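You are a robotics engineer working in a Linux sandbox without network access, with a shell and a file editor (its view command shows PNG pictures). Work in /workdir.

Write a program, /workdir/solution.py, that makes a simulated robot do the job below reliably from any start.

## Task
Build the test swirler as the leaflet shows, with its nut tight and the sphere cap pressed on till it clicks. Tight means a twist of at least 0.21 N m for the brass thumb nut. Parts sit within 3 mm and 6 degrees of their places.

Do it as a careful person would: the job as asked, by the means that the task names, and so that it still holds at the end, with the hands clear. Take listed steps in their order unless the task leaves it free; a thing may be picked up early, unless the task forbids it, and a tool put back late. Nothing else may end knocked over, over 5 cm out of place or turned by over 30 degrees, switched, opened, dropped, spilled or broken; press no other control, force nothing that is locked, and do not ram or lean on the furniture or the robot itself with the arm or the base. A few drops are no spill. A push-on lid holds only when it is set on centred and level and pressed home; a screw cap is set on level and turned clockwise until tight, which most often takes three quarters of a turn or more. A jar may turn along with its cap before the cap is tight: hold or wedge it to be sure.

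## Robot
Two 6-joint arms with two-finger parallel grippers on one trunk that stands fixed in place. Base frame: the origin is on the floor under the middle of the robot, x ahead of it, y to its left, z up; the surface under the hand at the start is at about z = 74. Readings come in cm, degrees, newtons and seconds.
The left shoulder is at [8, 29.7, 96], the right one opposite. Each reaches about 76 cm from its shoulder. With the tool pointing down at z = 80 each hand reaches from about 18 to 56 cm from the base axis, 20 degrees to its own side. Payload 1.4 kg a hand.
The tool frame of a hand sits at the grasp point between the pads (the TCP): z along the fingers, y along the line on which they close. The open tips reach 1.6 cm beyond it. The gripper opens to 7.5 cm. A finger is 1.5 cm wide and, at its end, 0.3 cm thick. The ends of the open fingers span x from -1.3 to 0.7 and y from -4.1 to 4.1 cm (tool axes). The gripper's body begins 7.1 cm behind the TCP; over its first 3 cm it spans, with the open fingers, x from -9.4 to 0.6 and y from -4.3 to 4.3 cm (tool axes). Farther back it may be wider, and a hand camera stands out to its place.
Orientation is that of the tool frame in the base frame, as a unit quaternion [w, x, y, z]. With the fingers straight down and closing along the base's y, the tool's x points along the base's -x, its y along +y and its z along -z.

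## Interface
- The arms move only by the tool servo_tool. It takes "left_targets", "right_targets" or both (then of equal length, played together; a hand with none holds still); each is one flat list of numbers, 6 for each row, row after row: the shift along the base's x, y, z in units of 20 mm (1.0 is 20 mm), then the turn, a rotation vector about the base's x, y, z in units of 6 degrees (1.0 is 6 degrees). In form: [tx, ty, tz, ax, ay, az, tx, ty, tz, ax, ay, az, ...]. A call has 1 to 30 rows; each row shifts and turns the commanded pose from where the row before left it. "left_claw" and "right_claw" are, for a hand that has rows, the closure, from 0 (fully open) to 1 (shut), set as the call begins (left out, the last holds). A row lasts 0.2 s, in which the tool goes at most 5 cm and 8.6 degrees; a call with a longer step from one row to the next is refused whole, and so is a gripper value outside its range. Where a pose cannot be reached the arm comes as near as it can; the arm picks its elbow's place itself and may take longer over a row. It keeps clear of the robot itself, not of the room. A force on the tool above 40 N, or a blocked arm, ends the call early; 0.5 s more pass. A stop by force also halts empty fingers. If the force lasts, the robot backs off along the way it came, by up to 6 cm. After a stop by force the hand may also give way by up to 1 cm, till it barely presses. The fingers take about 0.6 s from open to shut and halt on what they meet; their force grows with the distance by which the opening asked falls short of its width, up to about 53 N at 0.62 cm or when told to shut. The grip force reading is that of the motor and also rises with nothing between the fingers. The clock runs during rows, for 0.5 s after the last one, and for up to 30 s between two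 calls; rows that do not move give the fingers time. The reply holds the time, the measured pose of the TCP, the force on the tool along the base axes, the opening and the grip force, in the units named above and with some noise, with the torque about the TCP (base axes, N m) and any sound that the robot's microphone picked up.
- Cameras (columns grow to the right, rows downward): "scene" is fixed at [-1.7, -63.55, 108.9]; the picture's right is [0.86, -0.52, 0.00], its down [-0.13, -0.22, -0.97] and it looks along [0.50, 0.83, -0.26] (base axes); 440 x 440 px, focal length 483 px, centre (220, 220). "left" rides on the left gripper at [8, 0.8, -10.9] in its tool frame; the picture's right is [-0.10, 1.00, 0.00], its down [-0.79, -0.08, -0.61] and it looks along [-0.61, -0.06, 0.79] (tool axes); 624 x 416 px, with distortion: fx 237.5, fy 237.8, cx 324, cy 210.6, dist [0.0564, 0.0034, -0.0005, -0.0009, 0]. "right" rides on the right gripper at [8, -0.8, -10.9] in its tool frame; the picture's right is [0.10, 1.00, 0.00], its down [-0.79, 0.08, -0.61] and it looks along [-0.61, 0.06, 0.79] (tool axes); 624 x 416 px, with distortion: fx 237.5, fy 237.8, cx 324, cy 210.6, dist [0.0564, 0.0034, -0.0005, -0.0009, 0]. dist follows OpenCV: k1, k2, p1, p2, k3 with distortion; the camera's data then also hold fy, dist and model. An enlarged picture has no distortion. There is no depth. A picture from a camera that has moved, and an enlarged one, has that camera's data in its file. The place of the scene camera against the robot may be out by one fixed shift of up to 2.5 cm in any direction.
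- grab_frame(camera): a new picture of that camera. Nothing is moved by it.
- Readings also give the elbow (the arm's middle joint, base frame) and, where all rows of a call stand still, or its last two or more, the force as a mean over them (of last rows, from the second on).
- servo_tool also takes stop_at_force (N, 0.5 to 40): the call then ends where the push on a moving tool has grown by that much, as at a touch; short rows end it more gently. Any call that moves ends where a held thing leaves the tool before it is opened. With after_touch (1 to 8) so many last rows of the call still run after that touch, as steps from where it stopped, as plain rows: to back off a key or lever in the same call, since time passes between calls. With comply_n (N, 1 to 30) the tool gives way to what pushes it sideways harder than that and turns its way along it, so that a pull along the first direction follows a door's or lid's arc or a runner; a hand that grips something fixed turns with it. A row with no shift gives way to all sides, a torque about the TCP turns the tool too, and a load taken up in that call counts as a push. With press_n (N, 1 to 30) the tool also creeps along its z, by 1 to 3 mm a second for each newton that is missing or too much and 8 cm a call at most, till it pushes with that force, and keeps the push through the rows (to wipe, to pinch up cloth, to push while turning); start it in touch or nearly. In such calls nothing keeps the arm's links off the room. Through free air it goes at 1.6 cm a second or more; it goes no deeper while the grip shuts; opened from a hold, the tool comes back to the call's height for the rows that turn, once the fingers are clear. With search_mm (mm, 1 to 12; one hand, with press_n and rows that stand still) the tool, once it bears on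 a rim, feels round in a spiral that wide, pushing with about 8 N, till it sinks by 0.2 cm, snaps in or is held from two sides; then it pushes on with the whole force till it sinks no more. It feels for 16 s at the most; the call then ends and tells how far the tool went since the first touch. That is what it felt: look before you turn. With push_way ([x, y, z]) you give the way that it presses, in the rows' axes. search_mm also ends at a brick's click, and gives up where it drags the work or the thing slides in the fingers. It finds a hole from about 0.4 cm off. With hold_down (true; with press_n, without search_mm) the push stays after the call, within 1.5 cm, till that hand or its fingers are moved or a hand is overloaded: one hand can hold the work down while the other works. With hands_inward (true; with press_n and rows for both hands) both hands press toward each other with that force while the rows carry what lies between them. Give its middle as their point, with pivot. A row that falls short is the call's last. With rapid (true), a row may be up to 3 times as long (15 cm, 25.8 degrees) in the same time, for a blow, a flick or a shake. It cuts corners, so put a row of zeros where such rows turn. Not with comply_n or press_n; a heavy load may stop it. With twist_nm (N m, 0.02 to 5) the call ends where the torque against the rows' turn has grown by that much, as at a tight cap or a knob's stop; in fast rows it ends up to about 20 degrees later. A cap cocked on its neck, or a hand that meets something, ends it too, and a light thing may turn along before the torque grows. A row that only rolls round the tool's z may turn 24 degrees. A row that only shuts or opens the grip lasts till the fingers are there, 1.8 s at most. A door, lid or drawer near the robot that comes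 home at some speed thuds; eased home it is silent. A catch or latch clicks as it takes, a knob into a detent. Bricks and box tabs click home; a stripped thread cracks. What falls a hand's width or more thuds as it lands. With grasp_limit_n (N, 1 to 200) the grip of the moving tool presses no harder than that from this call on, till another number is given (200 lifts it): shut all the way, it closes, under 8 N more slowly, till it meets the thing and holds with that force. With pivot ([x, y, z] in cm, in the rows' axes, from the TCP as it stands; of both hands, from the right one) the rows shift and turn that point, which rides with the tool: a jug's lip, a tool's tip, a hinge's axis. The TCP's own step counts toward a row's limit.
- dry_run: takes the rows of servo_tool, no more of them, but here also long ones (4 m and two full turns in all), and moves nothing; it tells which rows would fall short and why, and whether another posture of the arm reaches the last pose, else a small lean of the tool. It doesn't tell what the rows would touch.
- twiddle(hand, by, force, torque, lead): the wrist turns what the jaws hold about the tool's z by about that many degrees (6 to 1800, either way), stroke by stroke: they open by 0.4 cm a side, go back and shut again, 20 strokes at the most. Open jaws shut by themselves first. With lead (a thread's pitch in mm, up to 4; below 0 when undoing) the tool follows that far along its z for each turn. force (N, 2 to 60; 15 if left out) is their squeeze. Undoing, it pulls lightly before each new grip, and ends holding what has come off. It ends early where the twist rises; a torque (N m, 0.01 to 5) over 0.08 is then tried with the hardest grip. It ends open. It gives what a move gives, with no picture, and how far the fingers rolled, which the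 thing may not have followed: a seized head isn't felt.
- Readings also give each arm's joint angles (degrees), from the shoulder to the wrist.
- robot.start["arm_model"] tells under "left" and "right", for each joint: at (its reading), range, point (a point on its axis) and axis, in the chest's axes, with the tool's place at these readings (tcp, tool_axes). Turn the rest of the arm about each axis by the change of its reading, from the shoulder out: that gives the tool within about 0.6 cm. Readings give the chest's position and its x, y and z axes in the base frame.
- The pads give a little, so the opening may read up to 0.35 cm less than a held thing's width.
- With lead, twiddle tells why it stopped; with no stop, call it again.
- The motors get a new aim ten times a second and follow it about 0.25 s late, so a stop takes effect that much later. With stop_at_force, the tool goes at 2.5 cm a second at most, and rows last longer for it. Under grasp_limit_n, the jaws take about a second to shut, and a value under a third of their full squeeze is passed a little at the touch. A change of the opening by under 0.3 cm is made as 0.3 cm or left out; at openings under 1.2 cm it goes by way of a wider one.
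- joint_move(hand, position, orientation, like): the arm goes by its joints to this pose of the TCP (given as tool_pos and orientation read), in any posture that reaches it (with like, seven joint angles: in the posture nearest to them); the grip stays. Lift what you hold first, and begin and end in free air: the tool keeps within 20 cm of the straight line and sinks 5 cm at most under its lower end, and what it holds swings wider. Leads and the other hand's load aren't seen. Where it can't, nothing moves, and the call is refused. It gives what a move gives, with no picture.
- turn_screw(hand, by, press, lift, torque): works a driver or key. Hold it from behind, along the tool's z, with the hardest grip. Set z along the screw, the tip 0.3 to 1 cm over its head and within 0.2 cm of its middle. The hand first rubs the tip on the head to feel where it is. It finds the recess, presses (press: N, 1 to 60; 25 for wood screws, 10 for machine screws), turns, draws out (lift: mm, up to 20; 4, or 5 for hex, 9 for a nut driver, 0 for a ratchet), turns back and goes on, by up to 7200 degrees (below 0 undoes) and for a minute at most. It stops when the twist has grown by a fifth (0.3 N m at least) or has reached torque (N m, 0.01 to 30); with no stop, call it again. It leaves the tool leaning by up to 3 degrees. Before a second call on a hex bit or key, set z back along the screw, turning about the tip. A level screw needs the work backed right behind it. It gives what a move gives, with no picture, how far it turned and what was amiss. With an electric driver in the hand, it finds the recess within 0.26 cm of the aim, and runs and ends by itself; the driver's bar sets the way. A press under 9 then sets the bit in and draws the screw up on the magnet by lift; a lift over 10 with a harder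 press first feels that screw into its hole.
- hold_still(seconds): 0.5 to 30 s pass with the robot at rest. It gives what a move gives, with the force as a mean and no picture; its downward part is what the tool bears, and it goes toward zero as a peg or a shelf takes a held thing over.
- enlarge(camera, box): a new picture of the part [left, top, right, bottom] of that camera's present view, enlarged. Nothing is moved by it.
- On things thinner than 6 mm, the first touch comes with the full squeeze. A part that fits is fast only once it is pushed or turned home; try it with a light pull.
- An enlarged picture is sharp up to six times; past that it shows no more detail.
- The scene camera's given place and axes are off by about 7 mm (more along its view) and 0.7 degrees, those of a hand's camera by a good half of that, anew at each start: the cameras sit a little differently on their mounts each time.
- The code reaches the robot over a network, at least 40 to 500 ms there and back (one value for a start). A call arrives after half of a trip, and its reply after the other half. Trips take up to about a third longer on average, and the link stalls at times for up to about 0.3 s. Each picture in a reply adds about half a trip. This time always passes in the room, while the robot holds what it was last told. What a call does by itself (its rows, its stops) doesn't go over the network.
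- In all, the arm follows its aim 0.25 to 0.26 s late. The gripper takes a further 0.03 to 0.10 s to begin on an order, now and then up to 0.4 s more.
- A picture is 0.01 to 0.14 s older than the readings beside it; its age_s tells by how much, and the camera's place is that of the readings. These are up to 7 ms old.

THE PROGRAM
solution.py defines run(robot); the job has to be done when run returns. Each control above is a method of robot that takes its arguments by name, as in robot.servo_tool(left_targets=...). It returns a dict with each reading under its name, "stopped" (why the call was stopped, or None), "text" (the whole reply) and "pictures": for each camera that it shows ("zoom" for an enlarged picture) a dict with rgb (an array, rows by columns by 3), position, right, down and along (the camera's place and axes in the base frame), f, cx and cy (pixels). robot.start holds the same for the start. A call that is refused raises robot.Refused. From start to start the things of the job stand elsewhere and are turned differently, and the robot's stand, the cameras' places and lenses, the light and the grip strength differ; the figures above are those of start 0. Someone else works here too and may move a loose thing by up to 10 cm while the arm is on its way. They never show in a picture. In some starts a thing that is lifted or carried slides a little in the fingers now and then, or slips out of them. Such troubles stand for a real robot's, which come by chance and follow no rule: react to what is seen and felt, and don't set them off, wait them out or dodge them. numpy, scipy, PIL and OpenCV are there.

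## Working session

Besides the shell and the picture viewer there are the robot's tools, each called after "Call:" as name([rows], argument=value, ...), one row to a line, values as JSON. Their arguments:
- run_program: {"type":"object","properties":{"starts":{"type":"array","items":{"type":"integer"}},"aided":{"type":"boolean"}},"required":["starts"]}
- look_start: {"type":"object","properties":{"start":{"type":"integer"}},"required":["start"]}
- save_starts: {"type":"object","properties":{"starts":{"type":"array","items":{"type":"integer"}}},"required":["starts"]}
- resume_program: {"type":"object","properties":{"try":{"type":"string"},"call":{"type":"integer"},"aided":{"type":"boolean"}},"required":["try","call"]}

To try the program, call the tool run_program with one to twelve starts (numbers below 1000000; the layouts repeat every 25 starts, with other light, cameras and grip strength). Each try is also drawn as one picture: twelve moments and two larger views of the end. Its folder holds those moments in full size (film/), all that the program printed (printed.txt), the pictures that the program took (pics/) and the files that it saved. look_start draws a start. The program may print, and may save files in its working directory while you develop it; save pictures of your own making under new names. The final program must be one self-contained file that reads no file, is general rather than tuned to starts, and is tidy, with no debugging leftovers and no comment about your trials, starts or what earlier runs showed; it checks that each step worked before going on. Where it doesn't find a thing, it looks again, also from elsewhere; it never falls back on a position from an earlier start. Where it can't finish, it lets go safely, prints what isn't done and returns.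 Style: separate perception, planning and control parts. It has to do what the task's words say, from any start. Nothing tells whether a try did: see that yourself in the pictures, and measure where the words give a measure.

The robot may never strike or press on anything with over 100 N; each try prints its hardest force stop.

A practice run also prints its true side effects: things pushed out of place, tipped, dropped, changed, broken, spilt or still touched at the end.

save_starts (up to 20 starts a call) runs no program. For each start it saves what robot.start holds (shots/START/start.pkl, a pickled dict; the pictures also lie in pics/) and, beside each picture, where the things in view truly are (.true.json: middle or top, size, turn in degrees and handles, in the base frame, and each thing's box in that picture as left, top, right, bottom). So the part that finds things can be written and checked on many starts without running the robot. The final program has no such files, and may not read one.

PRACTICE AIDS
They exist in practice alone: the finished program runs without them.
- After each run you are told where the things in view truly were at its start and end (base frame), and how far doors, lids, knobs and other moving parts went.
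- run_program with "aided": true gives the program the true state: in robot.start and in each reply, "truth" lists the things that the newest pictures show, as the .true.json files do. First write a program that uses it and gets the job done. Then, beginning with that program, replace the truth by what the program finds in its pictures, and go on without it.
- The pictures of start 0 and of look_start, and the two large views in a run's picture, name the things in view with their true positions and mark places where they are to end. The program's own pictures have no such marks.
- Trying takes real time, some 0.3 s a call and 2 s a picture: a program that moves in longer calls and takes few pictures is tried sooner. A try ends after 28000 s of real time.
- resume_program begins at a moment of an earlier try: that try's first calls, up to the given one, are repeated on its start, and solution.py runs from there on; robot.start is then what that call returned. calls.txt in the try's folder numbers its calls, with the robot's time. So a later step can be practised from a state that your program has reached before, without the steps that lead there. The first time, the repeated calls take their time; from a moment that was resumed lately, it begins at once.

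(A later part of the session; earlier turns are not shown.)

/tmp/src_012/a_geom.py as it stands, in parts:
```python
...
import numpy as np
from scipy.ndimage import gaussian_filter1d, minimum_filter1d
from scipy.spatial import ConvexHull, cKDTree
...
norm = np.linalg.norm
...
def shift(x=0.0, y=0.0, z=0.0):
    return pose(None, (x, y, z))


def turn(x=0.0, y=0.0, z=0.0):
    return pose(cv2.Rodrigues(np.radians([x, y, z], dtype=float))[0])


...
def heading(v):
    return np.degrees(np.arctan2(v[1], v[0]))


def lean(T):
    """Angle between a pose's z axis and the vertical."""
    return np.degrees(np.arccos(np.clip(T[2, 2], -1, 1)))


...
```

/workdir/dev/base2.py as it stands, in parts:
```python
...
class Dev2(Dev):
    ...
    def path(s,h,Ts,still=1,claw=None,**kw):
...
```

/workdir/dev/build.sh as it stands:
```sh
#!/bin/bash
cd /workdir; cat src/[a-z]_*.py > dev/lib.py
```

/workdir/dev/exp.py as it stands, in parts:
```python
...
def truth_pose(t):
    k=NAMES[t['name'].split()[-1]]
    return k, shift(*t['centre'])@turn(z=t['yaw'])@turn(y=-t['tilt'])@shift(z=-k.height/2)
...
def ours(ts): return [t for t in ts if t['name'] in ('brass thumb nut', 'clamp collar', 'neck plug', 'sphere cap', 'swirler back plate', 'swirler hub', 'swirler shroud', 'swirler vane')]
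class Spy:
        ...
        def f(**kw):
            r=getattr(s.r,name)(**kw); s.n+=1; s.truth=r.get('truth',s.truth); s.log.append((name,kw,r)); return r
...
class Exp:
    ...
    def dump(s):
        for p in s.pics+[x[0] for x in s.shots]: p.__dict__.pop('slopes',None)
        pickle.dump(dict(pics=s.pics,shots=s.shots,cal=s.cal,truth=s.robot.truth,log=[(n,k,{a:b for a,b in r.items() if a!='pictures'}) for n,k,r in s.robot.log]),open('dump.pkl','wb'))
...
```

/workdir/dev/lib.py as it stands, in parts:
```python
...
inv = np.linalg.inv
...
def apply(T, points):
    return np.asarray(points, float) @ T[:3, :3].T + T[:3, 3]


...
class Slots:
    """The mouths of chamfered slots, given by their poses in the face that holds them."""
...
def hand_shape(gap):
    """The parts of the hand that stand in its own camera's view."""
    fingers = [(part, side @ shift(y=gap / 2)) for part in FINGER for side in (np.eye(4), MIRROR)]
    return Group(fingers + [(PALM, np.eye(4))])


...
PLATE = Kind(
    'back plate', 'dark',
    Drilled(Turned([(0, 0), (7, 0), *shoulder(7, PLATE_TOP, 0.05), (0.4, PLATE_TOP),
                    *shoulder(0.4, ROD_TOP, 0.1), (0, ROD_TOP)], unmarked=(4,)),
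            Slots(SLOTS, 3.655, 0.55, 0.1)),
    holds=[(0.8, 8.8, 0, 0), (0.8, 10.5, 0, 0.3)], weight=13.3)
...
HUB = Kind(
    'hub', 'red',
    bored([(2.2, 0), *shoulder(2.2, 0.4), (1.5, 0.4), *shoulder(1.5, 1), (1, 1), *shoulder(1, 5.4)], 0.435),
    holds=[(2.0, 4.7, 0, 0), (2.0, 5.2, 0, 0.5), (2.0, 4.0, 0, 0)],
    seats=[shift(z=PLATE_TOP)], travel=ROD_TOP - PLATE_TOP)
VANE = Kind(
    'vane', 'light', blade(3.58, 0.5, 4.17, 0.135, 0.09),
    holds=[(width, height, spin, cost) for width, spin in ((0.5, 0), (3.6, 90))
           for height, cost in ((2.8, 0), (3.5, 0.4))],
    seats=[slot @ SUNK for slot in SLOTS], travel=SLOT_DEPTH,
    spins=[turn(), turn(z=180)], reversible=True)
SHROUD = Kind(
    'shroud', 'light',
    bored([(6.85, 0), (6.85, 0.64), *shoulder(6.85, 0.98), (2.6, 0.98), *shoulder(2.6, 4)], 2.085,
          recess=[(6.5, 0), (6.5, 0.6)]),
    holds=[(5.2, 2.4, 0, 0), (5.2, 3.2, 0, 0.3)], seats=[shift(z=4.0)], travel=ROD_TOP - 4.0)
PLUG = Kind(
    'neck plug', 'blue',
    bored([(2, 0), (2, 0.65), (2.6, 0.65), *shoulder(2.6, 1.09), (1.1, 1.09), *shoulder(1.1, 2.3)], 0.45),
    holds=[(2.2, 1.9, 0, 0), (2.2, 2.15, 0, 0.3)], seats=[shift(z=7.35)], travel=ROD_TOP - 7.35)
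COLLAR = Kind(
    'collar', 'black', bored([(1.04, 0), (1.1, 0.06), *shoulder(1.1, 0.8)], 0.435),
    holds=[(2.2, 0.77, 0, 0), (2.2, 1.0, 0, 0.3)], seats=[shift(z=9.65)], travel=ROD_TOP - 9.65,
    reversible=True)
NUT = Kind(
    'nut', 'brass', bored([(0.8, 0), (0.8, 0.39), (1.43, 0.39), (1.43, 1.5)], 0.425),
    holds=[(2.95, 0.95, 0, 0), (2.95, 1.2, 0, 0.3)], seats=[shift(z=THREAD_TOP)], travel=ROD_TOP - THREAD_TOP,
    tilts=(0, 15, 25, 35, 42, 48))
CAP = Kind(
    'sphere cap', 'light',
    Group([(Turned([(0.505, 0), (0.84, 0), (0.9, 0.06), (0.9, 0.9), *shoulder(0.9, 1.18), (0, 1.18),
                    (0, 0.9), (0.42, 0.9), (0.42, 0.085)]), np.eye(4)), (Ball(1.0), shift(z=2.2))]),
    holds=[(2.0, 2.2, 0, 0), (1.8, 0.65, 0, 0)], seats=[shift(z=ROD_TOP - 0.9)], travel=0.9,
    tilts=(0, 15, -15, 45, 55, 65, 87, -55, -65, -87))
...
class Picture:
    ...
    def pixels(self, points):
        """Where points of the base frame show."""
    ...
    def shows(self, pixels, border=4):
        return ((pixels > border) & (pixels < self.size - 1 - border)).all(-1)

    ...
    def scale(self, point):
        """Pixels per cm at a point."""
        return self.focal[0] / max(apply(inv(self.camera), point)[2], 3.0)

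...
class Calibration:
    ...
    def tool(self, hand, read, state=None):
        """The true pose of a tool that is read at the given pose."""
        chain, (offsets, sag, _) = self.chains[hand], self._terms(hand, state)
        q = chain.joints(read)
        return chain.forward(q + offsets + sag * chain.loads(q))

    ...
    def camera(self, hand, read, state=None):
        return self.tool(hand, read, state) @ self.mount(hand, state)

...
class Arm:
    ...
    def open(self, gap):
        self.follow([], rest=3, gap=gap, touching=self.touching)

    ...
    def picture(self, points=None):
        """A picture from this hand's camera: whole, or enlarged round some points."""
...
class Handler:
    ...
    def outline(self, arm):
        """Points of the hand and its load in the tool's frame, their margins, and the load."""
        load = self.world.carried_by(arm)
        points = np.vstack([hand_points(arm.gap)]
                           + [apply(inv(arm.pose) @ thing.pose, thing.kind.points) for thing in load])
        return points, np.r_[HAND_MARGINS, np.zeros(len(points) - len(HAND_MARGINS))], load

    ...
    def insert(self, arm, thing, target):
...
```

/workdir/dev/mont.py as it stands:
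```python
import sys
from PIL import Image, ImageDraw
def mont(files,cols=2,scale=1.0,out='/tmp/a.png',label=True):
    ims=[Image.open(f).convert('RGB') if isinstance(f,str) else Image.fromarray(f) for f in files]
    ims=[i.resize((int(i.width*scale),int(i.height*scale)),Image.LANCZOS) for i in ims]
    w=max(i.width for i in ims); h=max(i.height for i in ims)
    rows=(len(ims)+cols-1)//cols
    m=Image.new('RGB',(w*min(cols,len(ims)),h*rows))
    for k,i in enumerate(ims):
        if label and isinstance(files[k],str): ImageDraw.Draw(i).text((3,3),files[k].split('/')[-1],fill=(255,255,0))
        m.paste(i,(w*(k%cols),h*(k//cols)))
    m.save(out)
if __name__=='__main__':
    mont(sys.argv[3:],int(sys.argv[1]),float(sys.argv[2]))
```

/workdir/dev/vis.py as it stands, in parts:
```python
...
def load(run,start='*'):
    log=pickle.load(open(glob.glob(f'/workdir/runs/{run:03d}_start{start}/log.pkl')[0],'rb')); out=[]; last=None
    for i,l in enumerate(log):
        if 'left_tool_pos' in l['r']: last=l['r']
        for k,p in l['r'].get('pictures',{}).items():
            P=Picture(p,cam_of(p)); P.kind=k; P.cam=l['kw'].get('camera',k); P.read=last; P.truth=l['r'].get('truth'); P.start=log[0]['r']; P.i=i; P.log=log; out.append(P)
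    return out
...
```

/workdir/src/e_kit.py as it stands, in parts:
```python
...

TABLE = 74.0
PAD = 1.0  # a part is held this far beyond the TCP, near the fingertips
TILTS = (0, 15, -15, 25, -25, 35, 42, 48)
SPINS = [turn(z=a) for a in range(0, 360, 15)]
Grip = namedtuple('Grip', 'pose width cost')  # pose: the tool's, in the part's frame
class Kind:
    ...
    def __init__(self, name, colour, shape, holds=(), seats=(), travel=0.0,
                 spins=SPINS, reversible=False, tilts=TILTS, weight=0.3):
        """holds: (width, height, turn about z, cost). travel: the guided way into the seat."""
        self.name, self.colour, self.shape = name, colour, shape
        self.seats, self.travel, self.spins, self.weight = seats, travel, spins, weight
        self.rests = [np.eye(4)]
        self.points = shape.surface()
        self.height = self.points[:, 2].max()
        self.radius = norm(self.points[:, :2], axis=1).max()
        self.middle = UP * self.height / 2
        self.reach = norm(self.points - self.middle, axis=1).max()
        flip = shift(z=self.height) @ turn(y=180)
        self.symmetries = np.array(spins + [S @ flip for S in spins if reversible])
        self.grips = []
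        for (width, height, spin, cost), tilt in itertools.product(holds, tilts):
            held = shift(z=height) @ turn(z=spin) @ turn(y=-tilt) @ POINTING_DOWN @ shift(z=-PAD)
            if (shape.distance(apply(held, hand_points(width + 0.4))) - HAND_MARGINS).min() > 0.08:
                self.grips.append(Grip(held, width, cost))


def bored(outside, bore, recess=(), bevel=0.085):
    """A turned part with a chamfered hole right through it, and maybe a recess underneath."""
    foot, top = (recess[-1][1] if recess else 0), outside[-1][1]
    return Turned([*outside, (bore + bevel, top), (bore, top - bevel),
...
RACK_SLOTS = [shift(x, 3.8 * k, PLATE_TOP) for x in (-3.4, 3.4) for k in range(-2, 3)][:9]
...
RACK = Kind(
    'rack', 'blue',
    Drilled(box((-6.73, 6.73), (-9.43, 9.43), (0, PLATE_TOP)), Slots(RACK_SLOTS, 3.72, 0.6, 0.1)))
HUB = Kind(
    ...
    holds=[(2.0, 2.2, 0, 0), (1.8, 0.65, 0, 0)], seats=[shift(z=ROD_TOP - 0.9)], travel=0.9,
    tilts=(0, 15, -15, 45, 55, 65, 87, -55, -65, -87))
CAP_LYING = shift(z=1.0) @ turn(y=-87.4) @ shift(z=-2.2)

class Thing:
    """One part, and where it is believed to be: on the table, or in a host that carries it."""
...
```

```bash
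cd /workdir; cat runs/020_start8/notes.txt
```

```text
6 60 dz -0.01 J6 0.52 [-0.13, -0.12, 0.07] [-1.3, 0.6, -0.2] [-78.0, -169.0, 55.0] []
9 90 dz -0.18 J6 1.27 [0.2, 0.03, 0.1] [0.5, -1.3, 12.5] [-107.0, -169.0, 54.0] []
11 110 dz -0.15 J6 1.18 [0.15, -0.08, 0.09] [0.6, -1.3, 11.8] [-127.0, -169.0, 54.0] []
13 122 dz -0.17 J6 1.36 [0.13, -0.12, 0.13] [1.2, -0.6, 12.3] [-139.0, -169.0, 53.0] []
15 134 dz -0.16 J6 1.24 [0.05, -0.05, 0.11] [1.4, -0.5, 12.7] [-151.0, -169.0, 53.0] []
17 146 dz -0.16 J6 1.56 [0.02, -0.07, 0.2] [0.6, -0.3, 12.1] [-162.0, -169.0, 52.0] []
19 158 dz -0.17 J6 1.77 [-0.1, -0.01, 0.26] [2.2, -0.4, 13.2] [-174.0, -169.0, 51.0] []
21 170 dz -0.15 J6 2.18 [-0.02, -0.16, 0.25] [1.4, -0.4, 11.5] [174.0, -169.0, 51.0] []
23 182 dz -0.18 J6 2.35 [-0.12, -0.27, 0.29] [1.1, -1.3, 13.2] [163.0, -169.0, 50.0] []
25 194 dz -0.21 J6 2.90 [-0.05, -0.22, 0.37] [-0.7, -0.1, 11.9] [152.0, -169.0, 49.0] []
27 206 dz -0.21 J6 3.27 [-0.12, -0.14, 0.42] [1.2, -2.2, 13.9] [142.0, -169.0, 48.0] []
29 218 dz -0.30 J6 2.58 [-0.08, 0.05, 0.34] [0.6, -0.7, 12.2] [137.0, -169.0, 47.0] []
31 230 dz -0.37 J6 3.26 [-0.2, -0.12, 0.38] [-0.7, -0.5, 13.1] [136.0, -169.0, 47.0] []
35   fit back plate 0.70 660 [-0.22 -0.08 -0.13 0.10 0.56 0.00]
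35   fit nut 0.77 146 [-0.15 -0.06 0.19 -0.13 0.72 0.00]
35 seated [-0.15 -0.06 0.19 -0.13 0.72 0.00] [([44.0, 12.2, 85.2], 135.0, 0)]
35 == sphere cap left 2.11 w 2.00 lean 22.00 65.00 to back plate
38   fit sphere cap 0.82 340 [-0.35 0.02 0.14 -0.25 0.07 0.34]
42 shut sphere cap 1.82 2.00 [0.07 0.04 0.10] [0.07 0.04 0.08 -0.13 -0.13 0.08]
43 lifted [-0.18 0.22 2.84 0.91 0.53 -0.04] [-0.1, 0.1, -1.0]
44   fit held sphere cap 0.67 426 [-0.02 -0.06 0.04 -0.75 -0.89 1.59]
44 local [1.88 0.00 2.05 151.24 1.73 -94.87]
46   fit back plate 0.67 374 [0.47 -0.12 0.12 -0.38 0.01 -0.00]
47   fit held sphere cap 0.70 419 [-0.01 -0.00 0.01 -0.01 -0.20 0.02]
54 hover [-0.16 0.03 1.15 -0.05 0.24 -0.07] [-0.2, 1.0, -0.7] [([43.8, 12.3, 89.5], 161.0, 2)] []
56 0.60 [0.12 -0.07 0.79 0.15 -0.19 -0.15] [0.1, -0.7, -0.1] [([44.1, 12.3, 89.1], 161.0, 1)] []
58 0.20 [0.17 -0.08 0.43 0.16 -0.16 -0.12] [-0.7, -0.9, 0.2] [([44.1, 12.3, 88.8], 161.0, 1)] []
60 -0.20 [0.15 -0.15 0.04 0.21 -0.06 -0.21] [1.1, -1.0, 0.9] [([44.1, 12.2, 88.4], 161.0, 1)] []
62 4 [0.15 -0.08 -0.11 -0.09 -0.72 -0.28] [-1.5, -0.3, 4.4] [([44.1, 12.2, 88.4], 161.0, 1)] []
64 8 [0.10 -0.12 -0.19 -0.21 -1.04 -0.37] [-3.0, 0.6, 6.2] [([44.1, 12.2, 88.3], 161.0, 0)] []
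66 12 [0.04 -0.09 -0.29 -0.49 -1.60 -0.40] [-3.1, 1.6, 9.3] [([44.1, 12.2, 88.3], 161.0, 1)] []
68 16 [-0.03 -0.04 -0.44 -0.55 -1.81 -0.56] [-2.3, 1.2, 11.0] [([44.1, 12.2, 88.2], 161.0, 0)] ['heard: snap']
70 20 [-0.19 -0.09 -0.66 -0.63 -2.00 -0.69] [-4.7, 2.3, 13.7] [([44.1, 12.2, 88.2], 161.0, 0)] []
72 24 [-0.18 -0.04 -0.78 -0.80 -2.40 -0.83] [-6.4, 2.2, 16.7] [([44.1, 12.2, 88.2], 160.0, 0)] []
73 STOP stopped in row 5 (left hand): the arm was blocked; the commanded pose is now the measured one
75 0 [0.03 -0.15 -0.29 -1.81 -4.11 -0.66] [-3.7, 0.0, 2.0] [([44.1, 12.2, 88.2], 160.0, 0)] ['stops so far: 1']
78   fit back plate 0.68 522 [-0.05 -0.06 0.02 -0.02 0.22 -0.00]
78   fit sphere cap 0.70 184 [-0.09 0.05 0.01 0.10 1.52 -0.00]
78 seated [-0.09 0.05 0.01 0.10 1.52 -0.00] [([44.1, 12.2, 88.2], 160.0, 0)]
```

```bash
cd /workdir
python3 - <<'E'
import sys; sys.path.insert(0,'dev')
from exp import *
from mont import mont
d=pickle.load(open('runs/020_start8/dump.pkl','rb'))
for n,k,r in d['log']:
    if 'snap' in r.get('text',''): print({a:b for a,b in r.items() if a not in('text','truth')}.keys(), r.get('heard'))
d=pickle.load(open('runs/016_start8/dump.pkl','rb'))
P=d['pics']; print(len(P))
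mont([P[i].rgb for i in (0,1,3,7,8,9,10,13,17,18,19,16)],3,0.75)
E
```

```text
dict_keys(['stopped', 'clock', 'left_tool_pos', 'left_orientation', 'left_ft_force', 'left_mean force', 'left_ft_torque', 'left_finger_gap', 'left_finger_force', 'left_joint angles', 'left_elbow', 'right_tool_pos', 'right_orientation', 'right_ft_force', 'right_mean force', 'right_ft_torque', 'right_finger_gap', 'right_finger_force', 'right_joint angles', 'right_elbow', "left joints allow a turn about the tool's z of", 'chest position', 'chest axes', 'heard']) snap
20
```

View /tmp/a.png

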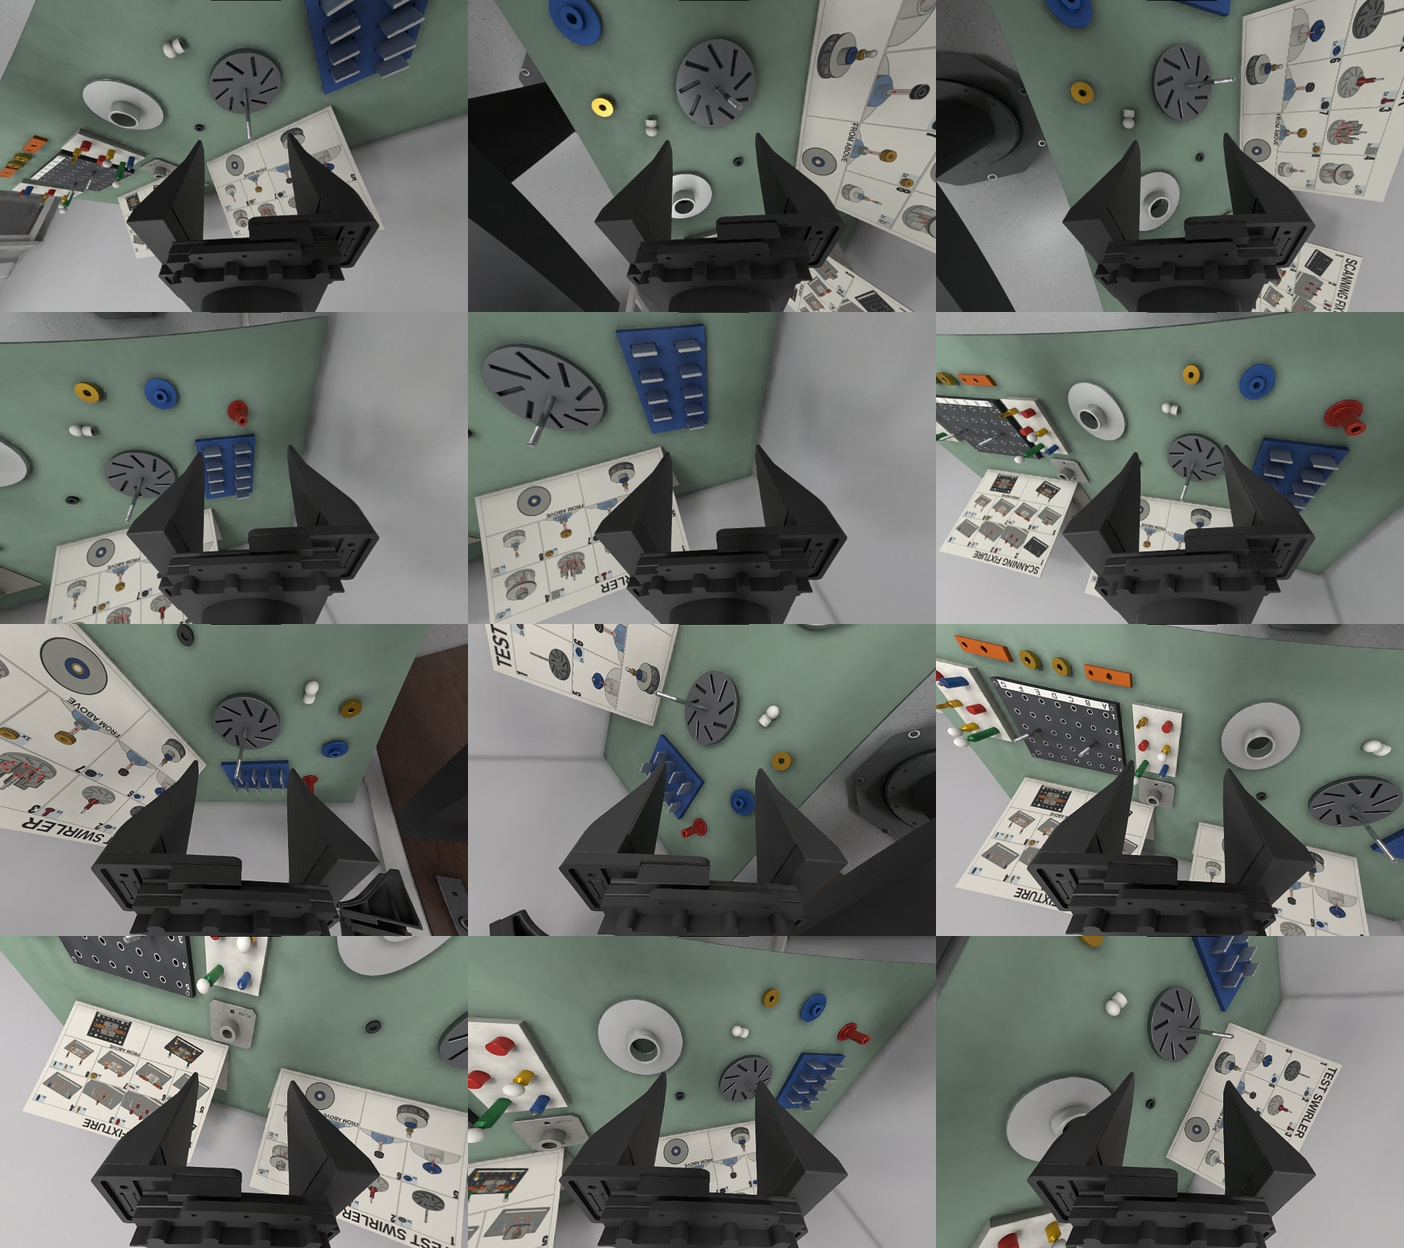

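```bash
cd /workdir; ls shots; python3 dev/mont.py 4 0.55 $(for s in 0 1 2 3 4 5 6 7 8 9 10 11; do echo shots/$s/pics/000_left.png shots/$s/pics/000_right.png; done)
```

```text
0
1
10
11
2
3
4
5
6
7
8
9
```

View /tmp/a.png

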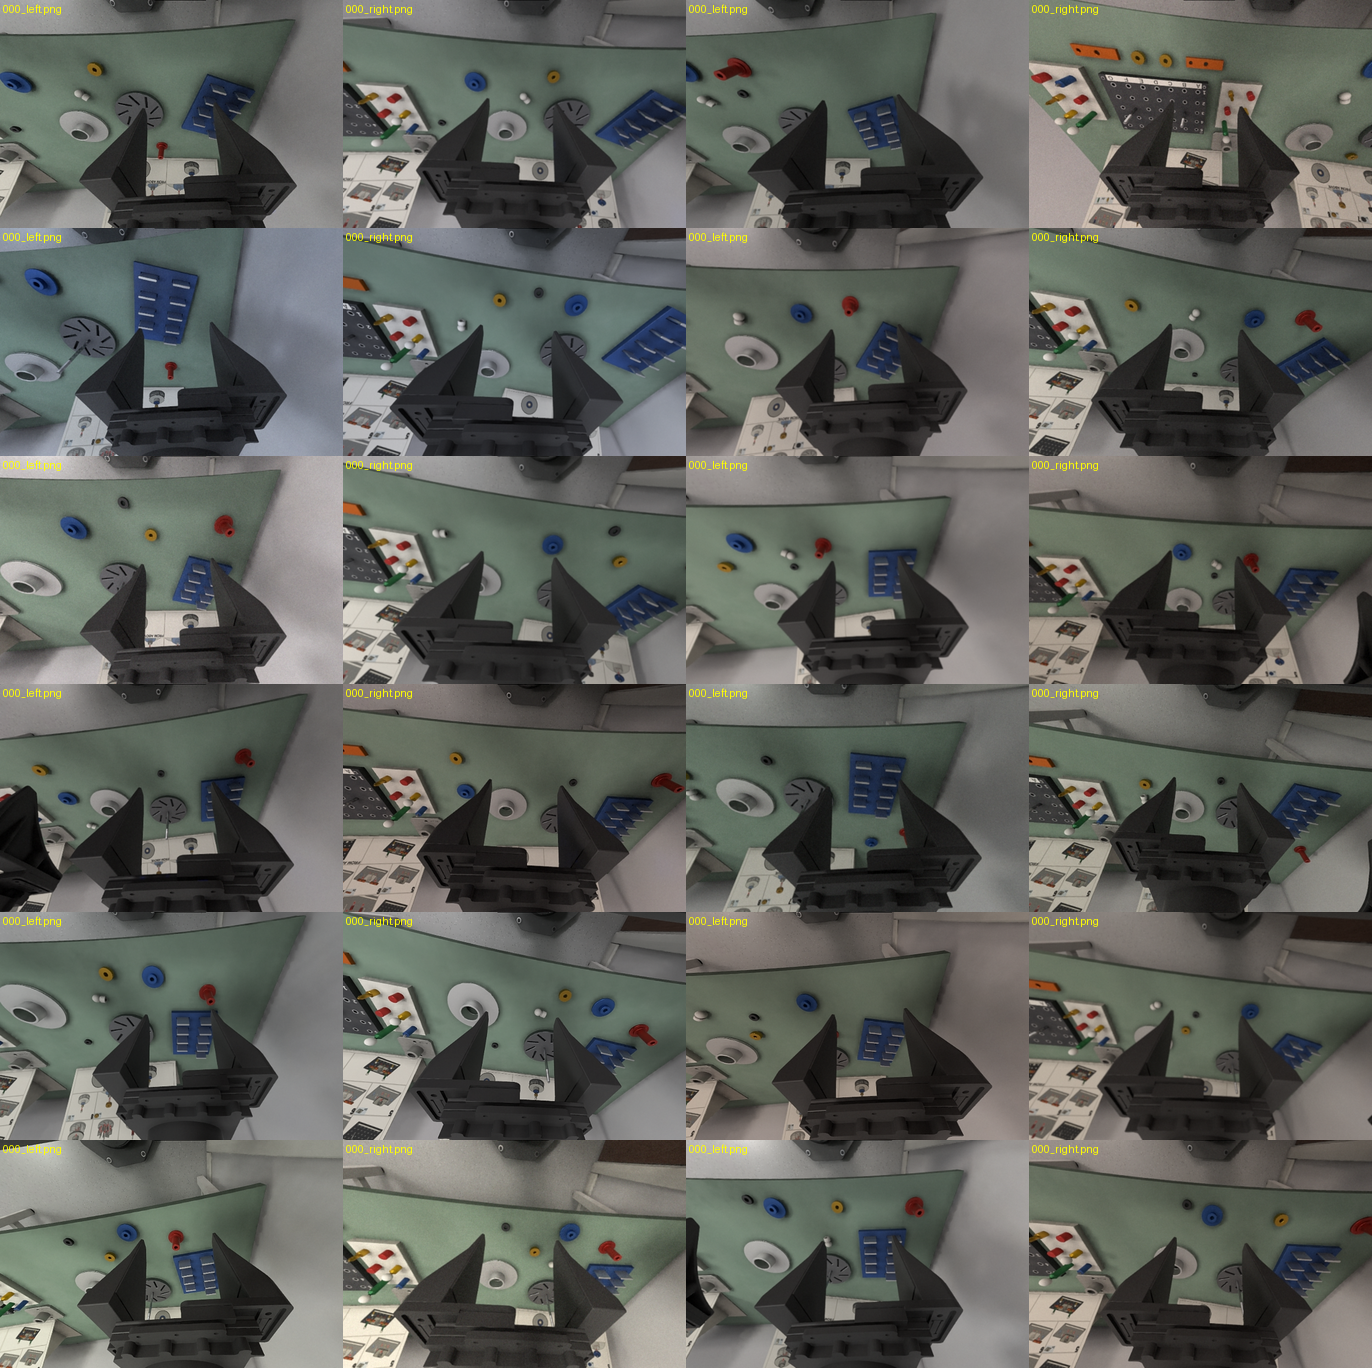

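```bash
cd /workdir; cat > /tmp/col.py <<'E'
import sys,json; sys.path.insert(0,'/workdir/dev')
from exp import *
def tones(p):
    return np.log(cv2.GaussianBlur(p.rgb.astype(np.float32),(0,0),1.0)+8)
out={}
for run in ('007_start7','007_start9','008_start8','008_start10','016_start8'):
    d=pickle.load(open(f'/workdir/runs/{run}/dump.pkl','rb'))
    for p in d['pics']:
        if not hasattr(p,'focal'): continue
        p.camera=d['cal'].camera(p.hand,p.read)
        g=np.array([(x,y,74) for x in range(30,60) for y in range(-25,35)],float)
        px=p.pixels(g); ok=p.shows(px)&(px[:,1]<180)&(apply(inv(p.camera),g)[:,2]>5)
        if ok.sum()<50: continue
        t=tones(p); mat=np.median(t[px[ok,1].astype(int),px[ok,0].astype(int)],0)
        out.setdefault('mat',[]).append([mat[0]-mat[1],mat[2]-mat[1],mat[1]])
        r=t[px[ok,1].astype(int),px[ok,0].astype(int)]-mat; c=np.stack([r[:,0]-r[:,1],r[:,2]-r[:,1],r[:,1]],1); c=c[np.hypot(c[:,0],c[:,1])<.1]
        out.setdefault('matspread',[]).append(c.std(0))
        for tt in ours(p.truth):
            k,T=truth_pose(tt)
            loc={PLATE:[2,0,1.4],HUB:[1.8,0,.4],VANE:[0,0,3],SHROUD:[5,0,1],PLUG:[1.9,0,1.1],COLLAR:[.75,0,.8],NUT:[1,0,1.5],CAP:[0,0,2.2]}[k]
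            if k in (VANE,): continue
            q=p.pixels(apply(T,k.middle)[None])[0]
            if not p.shows(q,25) or q[1]>170: continue
            w=int(p.scale(T[:3,3])*(k.radius+1.2)); sub=t[max(int(q[1])-w,0):int(q[1])+w,max(int(q[0])-w,0):int(q[0])+w].reshape(-1,3)-mat
            c=np.stack([sub[:,0]-sub[:,1],sub[:,2]-sub[:,1],sub[:,1]],1); dev=np.hypot(c[:,0],c[:,1])+.2*abs(c[:,2]); c=c[dev>np.percentile(dev,80 if k.radius<3 else 50)]
            out.setdefault(k.name,[]).append(np.median(c,0))
for k,v in out.items(): print(k,len(v),np.percentile(v,[2,50,98],axis=0).T.round(2).tolist())
E
python3 /tmp/col.py
```

```text
mat 100 [[-0.15, -0.12, -0.04], [-0.17, -0.12, -0.03], [4.44, 4.74, 5.05]]
matspread 100 [[0.01, 0.01, 0.02], [0.01, 0.01, 0.02], [0.08, 0.16, 0.3]]
back plate 71 [[-0.09, 0.12, 0.14], [-0.13, 0.12, 0.19], [-0.48, -0.33, 0.3]]
neck plug 34 [[-0.39, -0.33, -0.29], [0.58, 0.62, 0.66], [-0.82, -0.69, -0.55]]
collar 36 [[0.03, 0.1, 0.13], [0.03, 0.09, 0.13], [-0.91, -0.8, -0.47]]
shroud 22 [[0.1, 0.13, 0.14], [0.03, 0.09, 0.11], [0.11, 0.27, 0.54]]
hub 27 [[1.18, 1.25, 1.3], [-0.15, -0.07, -0.03], [-1.46, -1.28, -1.16]]
nut 30 [[0.23, 0.37, 0.4], [-0.9, -0.87, -0.67], [-0.58, -0.19, 0.71]]
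sphere cap 41 [[0.11, 0.14, 0.15], [0.03, 0.08, 0.09], [0.28, 0.43, 0.61]]
```

```bash
cd /workdir; cat > src/h_survey.py <<'E'
# =============================================================================
# Perception: the table top as a whole
# =============================================================================

class Grid:
    """Square cells over the table; rows run along the base's x, columns along its y."""

    LOW, HIGH = np.array([10.0, -62.0]), np.array([90.0, 66.0])

    def __init__(self, cell):
        self.cell = cell
        self.shape = tuple(((self.HIGH - self.LOW) / cell).astype(int))
        self.spots = self.LOW + cell * np.dstack(np.indices(self.shape))

    def index(self, spots):
        cells = np.round((spots[..., :2] - self.LOW) / self.cell).astype(int)
        return tuple(np.moveaxis(np.clip(cells, 0, np.subtract(self.shape, 1)), -1, 0))

    def cover(self, points):
        """The cells under the convex hull of some points."""
        corners = np.round((points[:, :2] - self.LOW) / self.cell).astype(np.int32)[:, ::-1]
        return cv2.fillConvexPoly(np.zeros(self.shape, np.uint8), cv2.convexHull(corners.copy()), 1) > 0

    def away(self, cells):
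        """From each cell to the nearest of the given ones."""
        return distance_transform_edt(~cells) * self.cell


class View:
    """A whole picture with each pixel named by its colour, judged against the table's."""

    # Log ratios of red and of blue to green, less those of the table.
    TINTS = {'table': (0, 0), 'grey': (0.13, 0.10), 'red': (1.25, -0.07),
             'blue': (-0.33, 0.62), 'brass': (0.37, -0.87)}
    NAMES = list(TINTS) + ['other', 'hidden']

    def __init__(self, picture, hand, read, hidden):
        """hidden: sets of points whose hulls block the view."""
        self.picture, self.hand, self.read = picture, hand, read
        blocked = np.zeros(picture.rgb.shape[:2], np.uint8)
        for points in hidden:
            cv2.fillConvexPoly(blocked, cv2.convexHull(picture.pixels(points).astype(np.int32)), 1)
        blocked = cv2.dilate(blocked, np.ones((15, 15), np.uint8)) > 0
        self.names = np.where(blocked, self.NAMES.index('hidden'), 0).astype(np.uint8)
        tones = np.log(cv2.GaussianBlur(picture.rgb.astype(np.float32), (0, 0), 1.0) + 8)
        tones = np.dstack([tones[..., 0] - tones[..., 1], tones[..., 2] - tones[..., 1], tones[..., 1]])
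        tones -= self._table_tone(tones)
        misses = norm(tones[:, :, None, :2] - np.array(list(self.TINTS.values()), np.float32), axis=-1)
        table = ((misses[..., 0] < 0.08) & (tones[..., 2] > -0.9)).astype(np.uint8)
        table = cv2.morphologyEx(cv2.medianBlur(table, 3), cv2.MORPH_OPEN, np.ones((3, 3), np.uint8))
        misses[..., 0] = np.inf
        names = np.where(misses.min(2) < 0.45, misses.argmin(2), self.NAMES.index('other'))
        self.names[~blocked] = np.where(table, 0, names)[~blocked]
        self.brightness = tones[..., 2]

    def _table_tone(self, tones):
        """The commonest of the greener tones in the middle of the table."""
        spots = np.array(list(itertools.product(range(30, 62), range(-25, 38), [TABLE])))
        seen, pixels = self.look(spots)
        found = tones[pixels][seen]
        found = found[found[:, :2].sum(1) < np.percentile(found[:, :2].sum(1), 70)]
        near = norm(found[:, None, :2] - found[::10, :2], axis=2) < 0.04
        return np.median(found[near[:, near.sum(0).argmax()]], 0)

    def look(self, points):
        """Which points are in view, and their pixels as array indices."""
        ahead = apply(inv(self.picture.camera), points)
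        pixels = self.picture.pixels(points)
        seen = self.picture.shows(pixels) & (ahead[..., 2] > 0.4 * norm(ahead, axis=-1))
        columns, rows = np.moveaxis(np.where(seen[..., None], np.round(pixels), 0).astype(int), -1, 0)
        return seen & (self.names[rows, columns] != self.NAMES.index('hidden')), (rows, columns)


class Survey:
    """Some views laid over each other on the table's plane."""

    GRID = Grid(0.25)
    BRIGHTNESS = {'black': (-9, -0.3), 'dark': (-0.8, 0.15), 'light': (-0.1, 9)}

    def __init__(self, views):
        self.views = views
        points = np.dstack([self.GRID.spots, np.full(self.GRID.shape, TABLE + 0.5)])
        self.counts = np.zeros((len(View.NAMES),) + self.GRID.shape, np.float32)
        self.brightness = np.zeros(self.GRID.shape, np.float32)
        for view in views:
            seen, pixels = view.look(points)
            weight = seen * (30 / norm(points - view.picture.camera[:3, 3], axis=2)) ** 4
            for index, counts in enumerate(self.counts):
                counts += weight * (view.names[pixels] == index)
            self.brightness += weight * view.brightness[pixels]
        self.total = self.counts.sum(0)

    def _mean(self, values, kernel):
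        def blurred(image):
            return cv2.filter2D(image.astype(np.float32), -1, kernel / kernel.sum())
        return blurred(values / (self.total + 1e-6)) / np.maximum(blurred(self.total > 0), 0.8)

    def _kernels(self, points):
        """A footprint round its middle, and a band round that."""
        cell = self.GRID.cell
        half = int((norm(points, axis=1).max() + 2) / cell)
        inside = np.zeros((2 * half + 1,) * 2, np.uint8)
        corners = cv2.convexHull(np.round(16 * (points[:, ::-1] / cell + half)).astype(np.int32))
        cv2.fillConvexPoly(inside, corners, 1, shift=4)
        away = distance_transform_edt(1 - inside) * cell
        return inside.astype(np.float32), ((away > 0.3) & (away < 1.4)).astype(np.float32)

    def candidates(self, kind, least=0.3):
        """Scores and poses of the patches that have this kind's colour and outline, best first."""
        grey = kind.colour in self.BRIGHTNESS
        counts = self.counts[View.NAMES.index('grey' if grey else kind.colour)]
        low, high = self.BRIGHTNESS.get(kind.colour, (-9, 9))
        best, chosen, poses = np.zeros(self.GRID.shape), np.zeros(self.GRID.shape, int), []
        for rest in kind.rests:
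            for T in [turn(z=angle) @ rest for angle in kind.headings(rest)]:
                inside, band = self._kernels(apply(T, kind.points)[:, :2])
                brightness = self._mean(self.brightness, inside)
                score = ((self._mean(counts, inside) - self._mean(counts, band))
                         * (brightness > low) * (brightness < high))
                chosen[score > best] = len(poses)
                best = np.maximum(best, score)
                poses.append(T)
        found = []
        while best.max() > least and len(found) < 6:
            cell = np.unravel_index(best.argmax(), best.shape)
            spot = self.GRID.spots[cell]
            found.append((best[cell], shift(*spot, TABLE) @ poses[chosen[cell]]))
            best[norm(self.GRID.spots - spot, axis=2) < kind.radius + 1] = 0
        return found

    def surroundings(self, things):
        """All but the given things, as high as the lowest sight lines to the table that pass over it."""
        grid = Surroundings.GRID
        table = (self.counts[0] > 0.25 * self.total)[self.GRID.index(grid.spots)]
        for thing in things:
            table |= grid.away(grid.cover(apply(thing.pose, thing.kind.points))) < 1.2
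        patches = label(table)[0]
        table = patches == np.bincount(patches[table]).argmax()
        table = ~binary_opening(~table, np.ones((2, 2)), border_value=1)
        heights = np.where(table, 0.0, Surroundings.TOP)
        for height in np.r_[1:12, 12:Surroundings.TOP:2]:
            undecided = heights > height
            points = np.c_[grid.spots[undecided], np.full(undecided.sum(), TABLE + height)]
            passes = 0
            for view in self.views:
                seen, pixels = view.look(points)
                eye = view.picture.camera[:3, 3]
                lands = eye + (points - eye) * (eye[2] - TABLE) / max(eye[2] - TABLE - height, 0.1)
                passes = passes | (seen & (view.names[pixels] == 0) & table[grid.index(lands)])
            heights[undecided] = np.where(passes, height, Surroundings.TOP)
        x, y = np.moveaxis(grid.spots, -1, 0)
        heights = np.where((x < AIRSPACE[0]) & (y < AIRSPACE[1]),
                           np.minimum(heights, AIRSPACE[2] - TABLE), heights)
        room = grid.cover(np.vstack([grid.spots[table], grid.LOW, (grid.LOW[0], AIRSPACE[1])]))
        heights[room & (x < 36) & (table.cumsum(0) == 0)] = 0
        return Surroundings(table, heights)


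class Surroundings:
    """The walls and other people's things, as a height map."""

    GRID, TOP = Grid(0.5), 36.0

    def __init__(self, table, heights):
        self.table, self.heights = table, heights
        self.table_room = self.GRID.away(~table)
        solid = np.arange(0, self.TOP, self.GRID.cell) < heights[..., None]
        self.field = (self.GRID.cell * distance_transform_edt(~solid)).astype(np.float32)

    def room_on_table(self, spots):
        return self.table_room[self.GRID.index(spots)]

    def distance(self, points):
        level = np.clip((points[..., 2] - TABLE) / self.GRID.cell, 0, self.field.shape[2] - 1)
        return self.field[(*self.GRID.index(points), level.astype(int))] - self.GRID.cell


E
python3 - <<'E'
s=open('src/a_geom.py').read()
s=s.replace("from scipy.ndimage import gaussian_filter1d, minimum_filter1d","from scipy.ndimage import (binary_opening, distance_transform_edt, gaussian_filter1d, label,\n                           minimum_filter1d)")
open('src/a_geom.py','w').write(s)
s=open('src/e_kit.py').read()
s=s.replace("TABLE = 74.0\n","TABLE = 74.0\nAIRSPACE = (62, 38, 89.5)  # short of this x and y and above this z, the arms move freely\n")
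s=s.replace("spins=SPINS, reversible=False, tilts=TILTS, weight=0.3):","spins=SPINS, reversible=False, tilts=TILTS, weight=0.3, rests=(np.eye(4),)):")
s=s.replace('''"""holds: (width, height, turn about z, cost). travel: the guided way into the seat."""''','''"""holds: (width, height, turn about z, cost). travel: the guided way into the seat.

        rests: the poses in which it can lie on the table.
        """''')
s=s.replace("        self.rests = [np.eye(4)]\n","        self.rests = rests\n")
s=s.replace("""                self.grips.append(Grip(held, width, cost))
""","""                self.grips.append(Grip(held, width, cost))

    def headings(self, rest):
        \"\"\"The turns about the vertical that give this resting pose another outline.\"\"\"
        return [0] if self.spins is SPINS and lean(rest) % 180 < 1 else range(0, 180, 10)
""")
s=s.replace("Slots(RACK_SLOTS, 3.72, 0.6, 0.1)))","Slots(RACK_SLOTS, 3.72, 0.6, 0.1)),\n    spins=[turn()])")
s=s.replace("-55, -65, -87))\nCAP_LYING = shift(z=1.0) @ turn(y=-87.4) @ shift(z=-2.2)","-55, -65, -87),\n    rests=(shift(z=0.97) @ turn(y=87.4) @ shift(z=-1.6), np.eye(4)))")
open('src/e_kit.py','w').write(s)
E
./dev/build.sh; cat > /tmp/sv.py <<'E'
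import sys,json,time; sys.path.insert(0,'/workdir/dev')
from exp import *
from mont import mont
ims=[]
for run in sys.argv[1:]:
    d=pickle.load(open(f'/workdir/runs/{run}/dump.pkl','rb')); t0=time.time(); V=[]; tr={}
    for p in d['pics']:
        p.camera=d['cal'].camera(p.hand,p.read); tool=d['cal'].tool(p.hand,p.read)
        V.append(View(p,p.hand,p.read,[apply(tool@T,s.corners) for s,T,_ in hand_shape(p.gap).members]))
        for t in ours(p.truth): tr.setdefault(t['name'] if 'vane' not in t['name'] else tuple(np.round(t['centre'])),t)
    t1=time.time(); S=Survey(V); t2=time.time(); things=[]
    for k in (PLATE,RACK,HUB,SHROUD,PLUG,COLLAR,NUT,CAP):
        c=S.candidates(k); true=[t for t in tr.values() if truth_pose(t)[0] is k]
        print('%-10s'%k.name,true and true[0]['centre'][:2],' '.join('%.2f(%.1f %.1f %.0f %.0f)'%(s,*apply(T,k.middle)[:2],heading(T[:3,1]),lean(T)) for s,T in c))
        if k is NUT: c=sorted([x for x in c if x[0]>.5],key=lambda x:-x[1][1,3])
        things.append(Thing(k,c[0][1]))
    t3=time.time(); G=S.surroundings(things); print(run,'times',t1-t0,t2-t1,t3-t2,time.time()-t3)
    pal=np.array([(0,160,0),(200,200,200),(255,0,0),(0,0,255),(255,200,0),(255,0,255),(0,0,0)])
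    a=(np.einsum('kij,kc->ijc',S.counts/(S.total+1e-6),pal)).astype(np.uint8)[::-1,::-1]
    h=cv2.applyColorMap((G.heights*7).astype(np.uint8),cv2.COLORMAP_JET)[...,::-1].copy(); h[G.table]=(0,60,0); h=cv2.resize(h,None,fx=2,fy=2,interpolation=0)[::-1,::-1]
    ims+=[np.ascontiguousarray(a),np.ascontiguousarray(h)]
mont(ims,2,1.1)
E
python3 /tmp/sv.py 007_start7 007_start9 008_start10 016_start8
```

```text
back plate [48.4, 5.0] 0.65(49.2 4.0 90 0) 0.59(48.8 -12.0 90 0) 0.42(25.0 -22.8 90 0) 0.39(66.8 -41.5 90 0) 0.39(52.5 -41.0 90 0) 0.32(44.5 -40.5 90 0)
rack       [] 0.56(46.5 23.8 170 0)
hub        [64.9, 36.5] Traceback (most recent call last):
  File "/tmp/sv.py", line 16, in <module>
    things.append(Thing(k,c[0][1]))
                          ~^^^
IndexError: list index out of range
```

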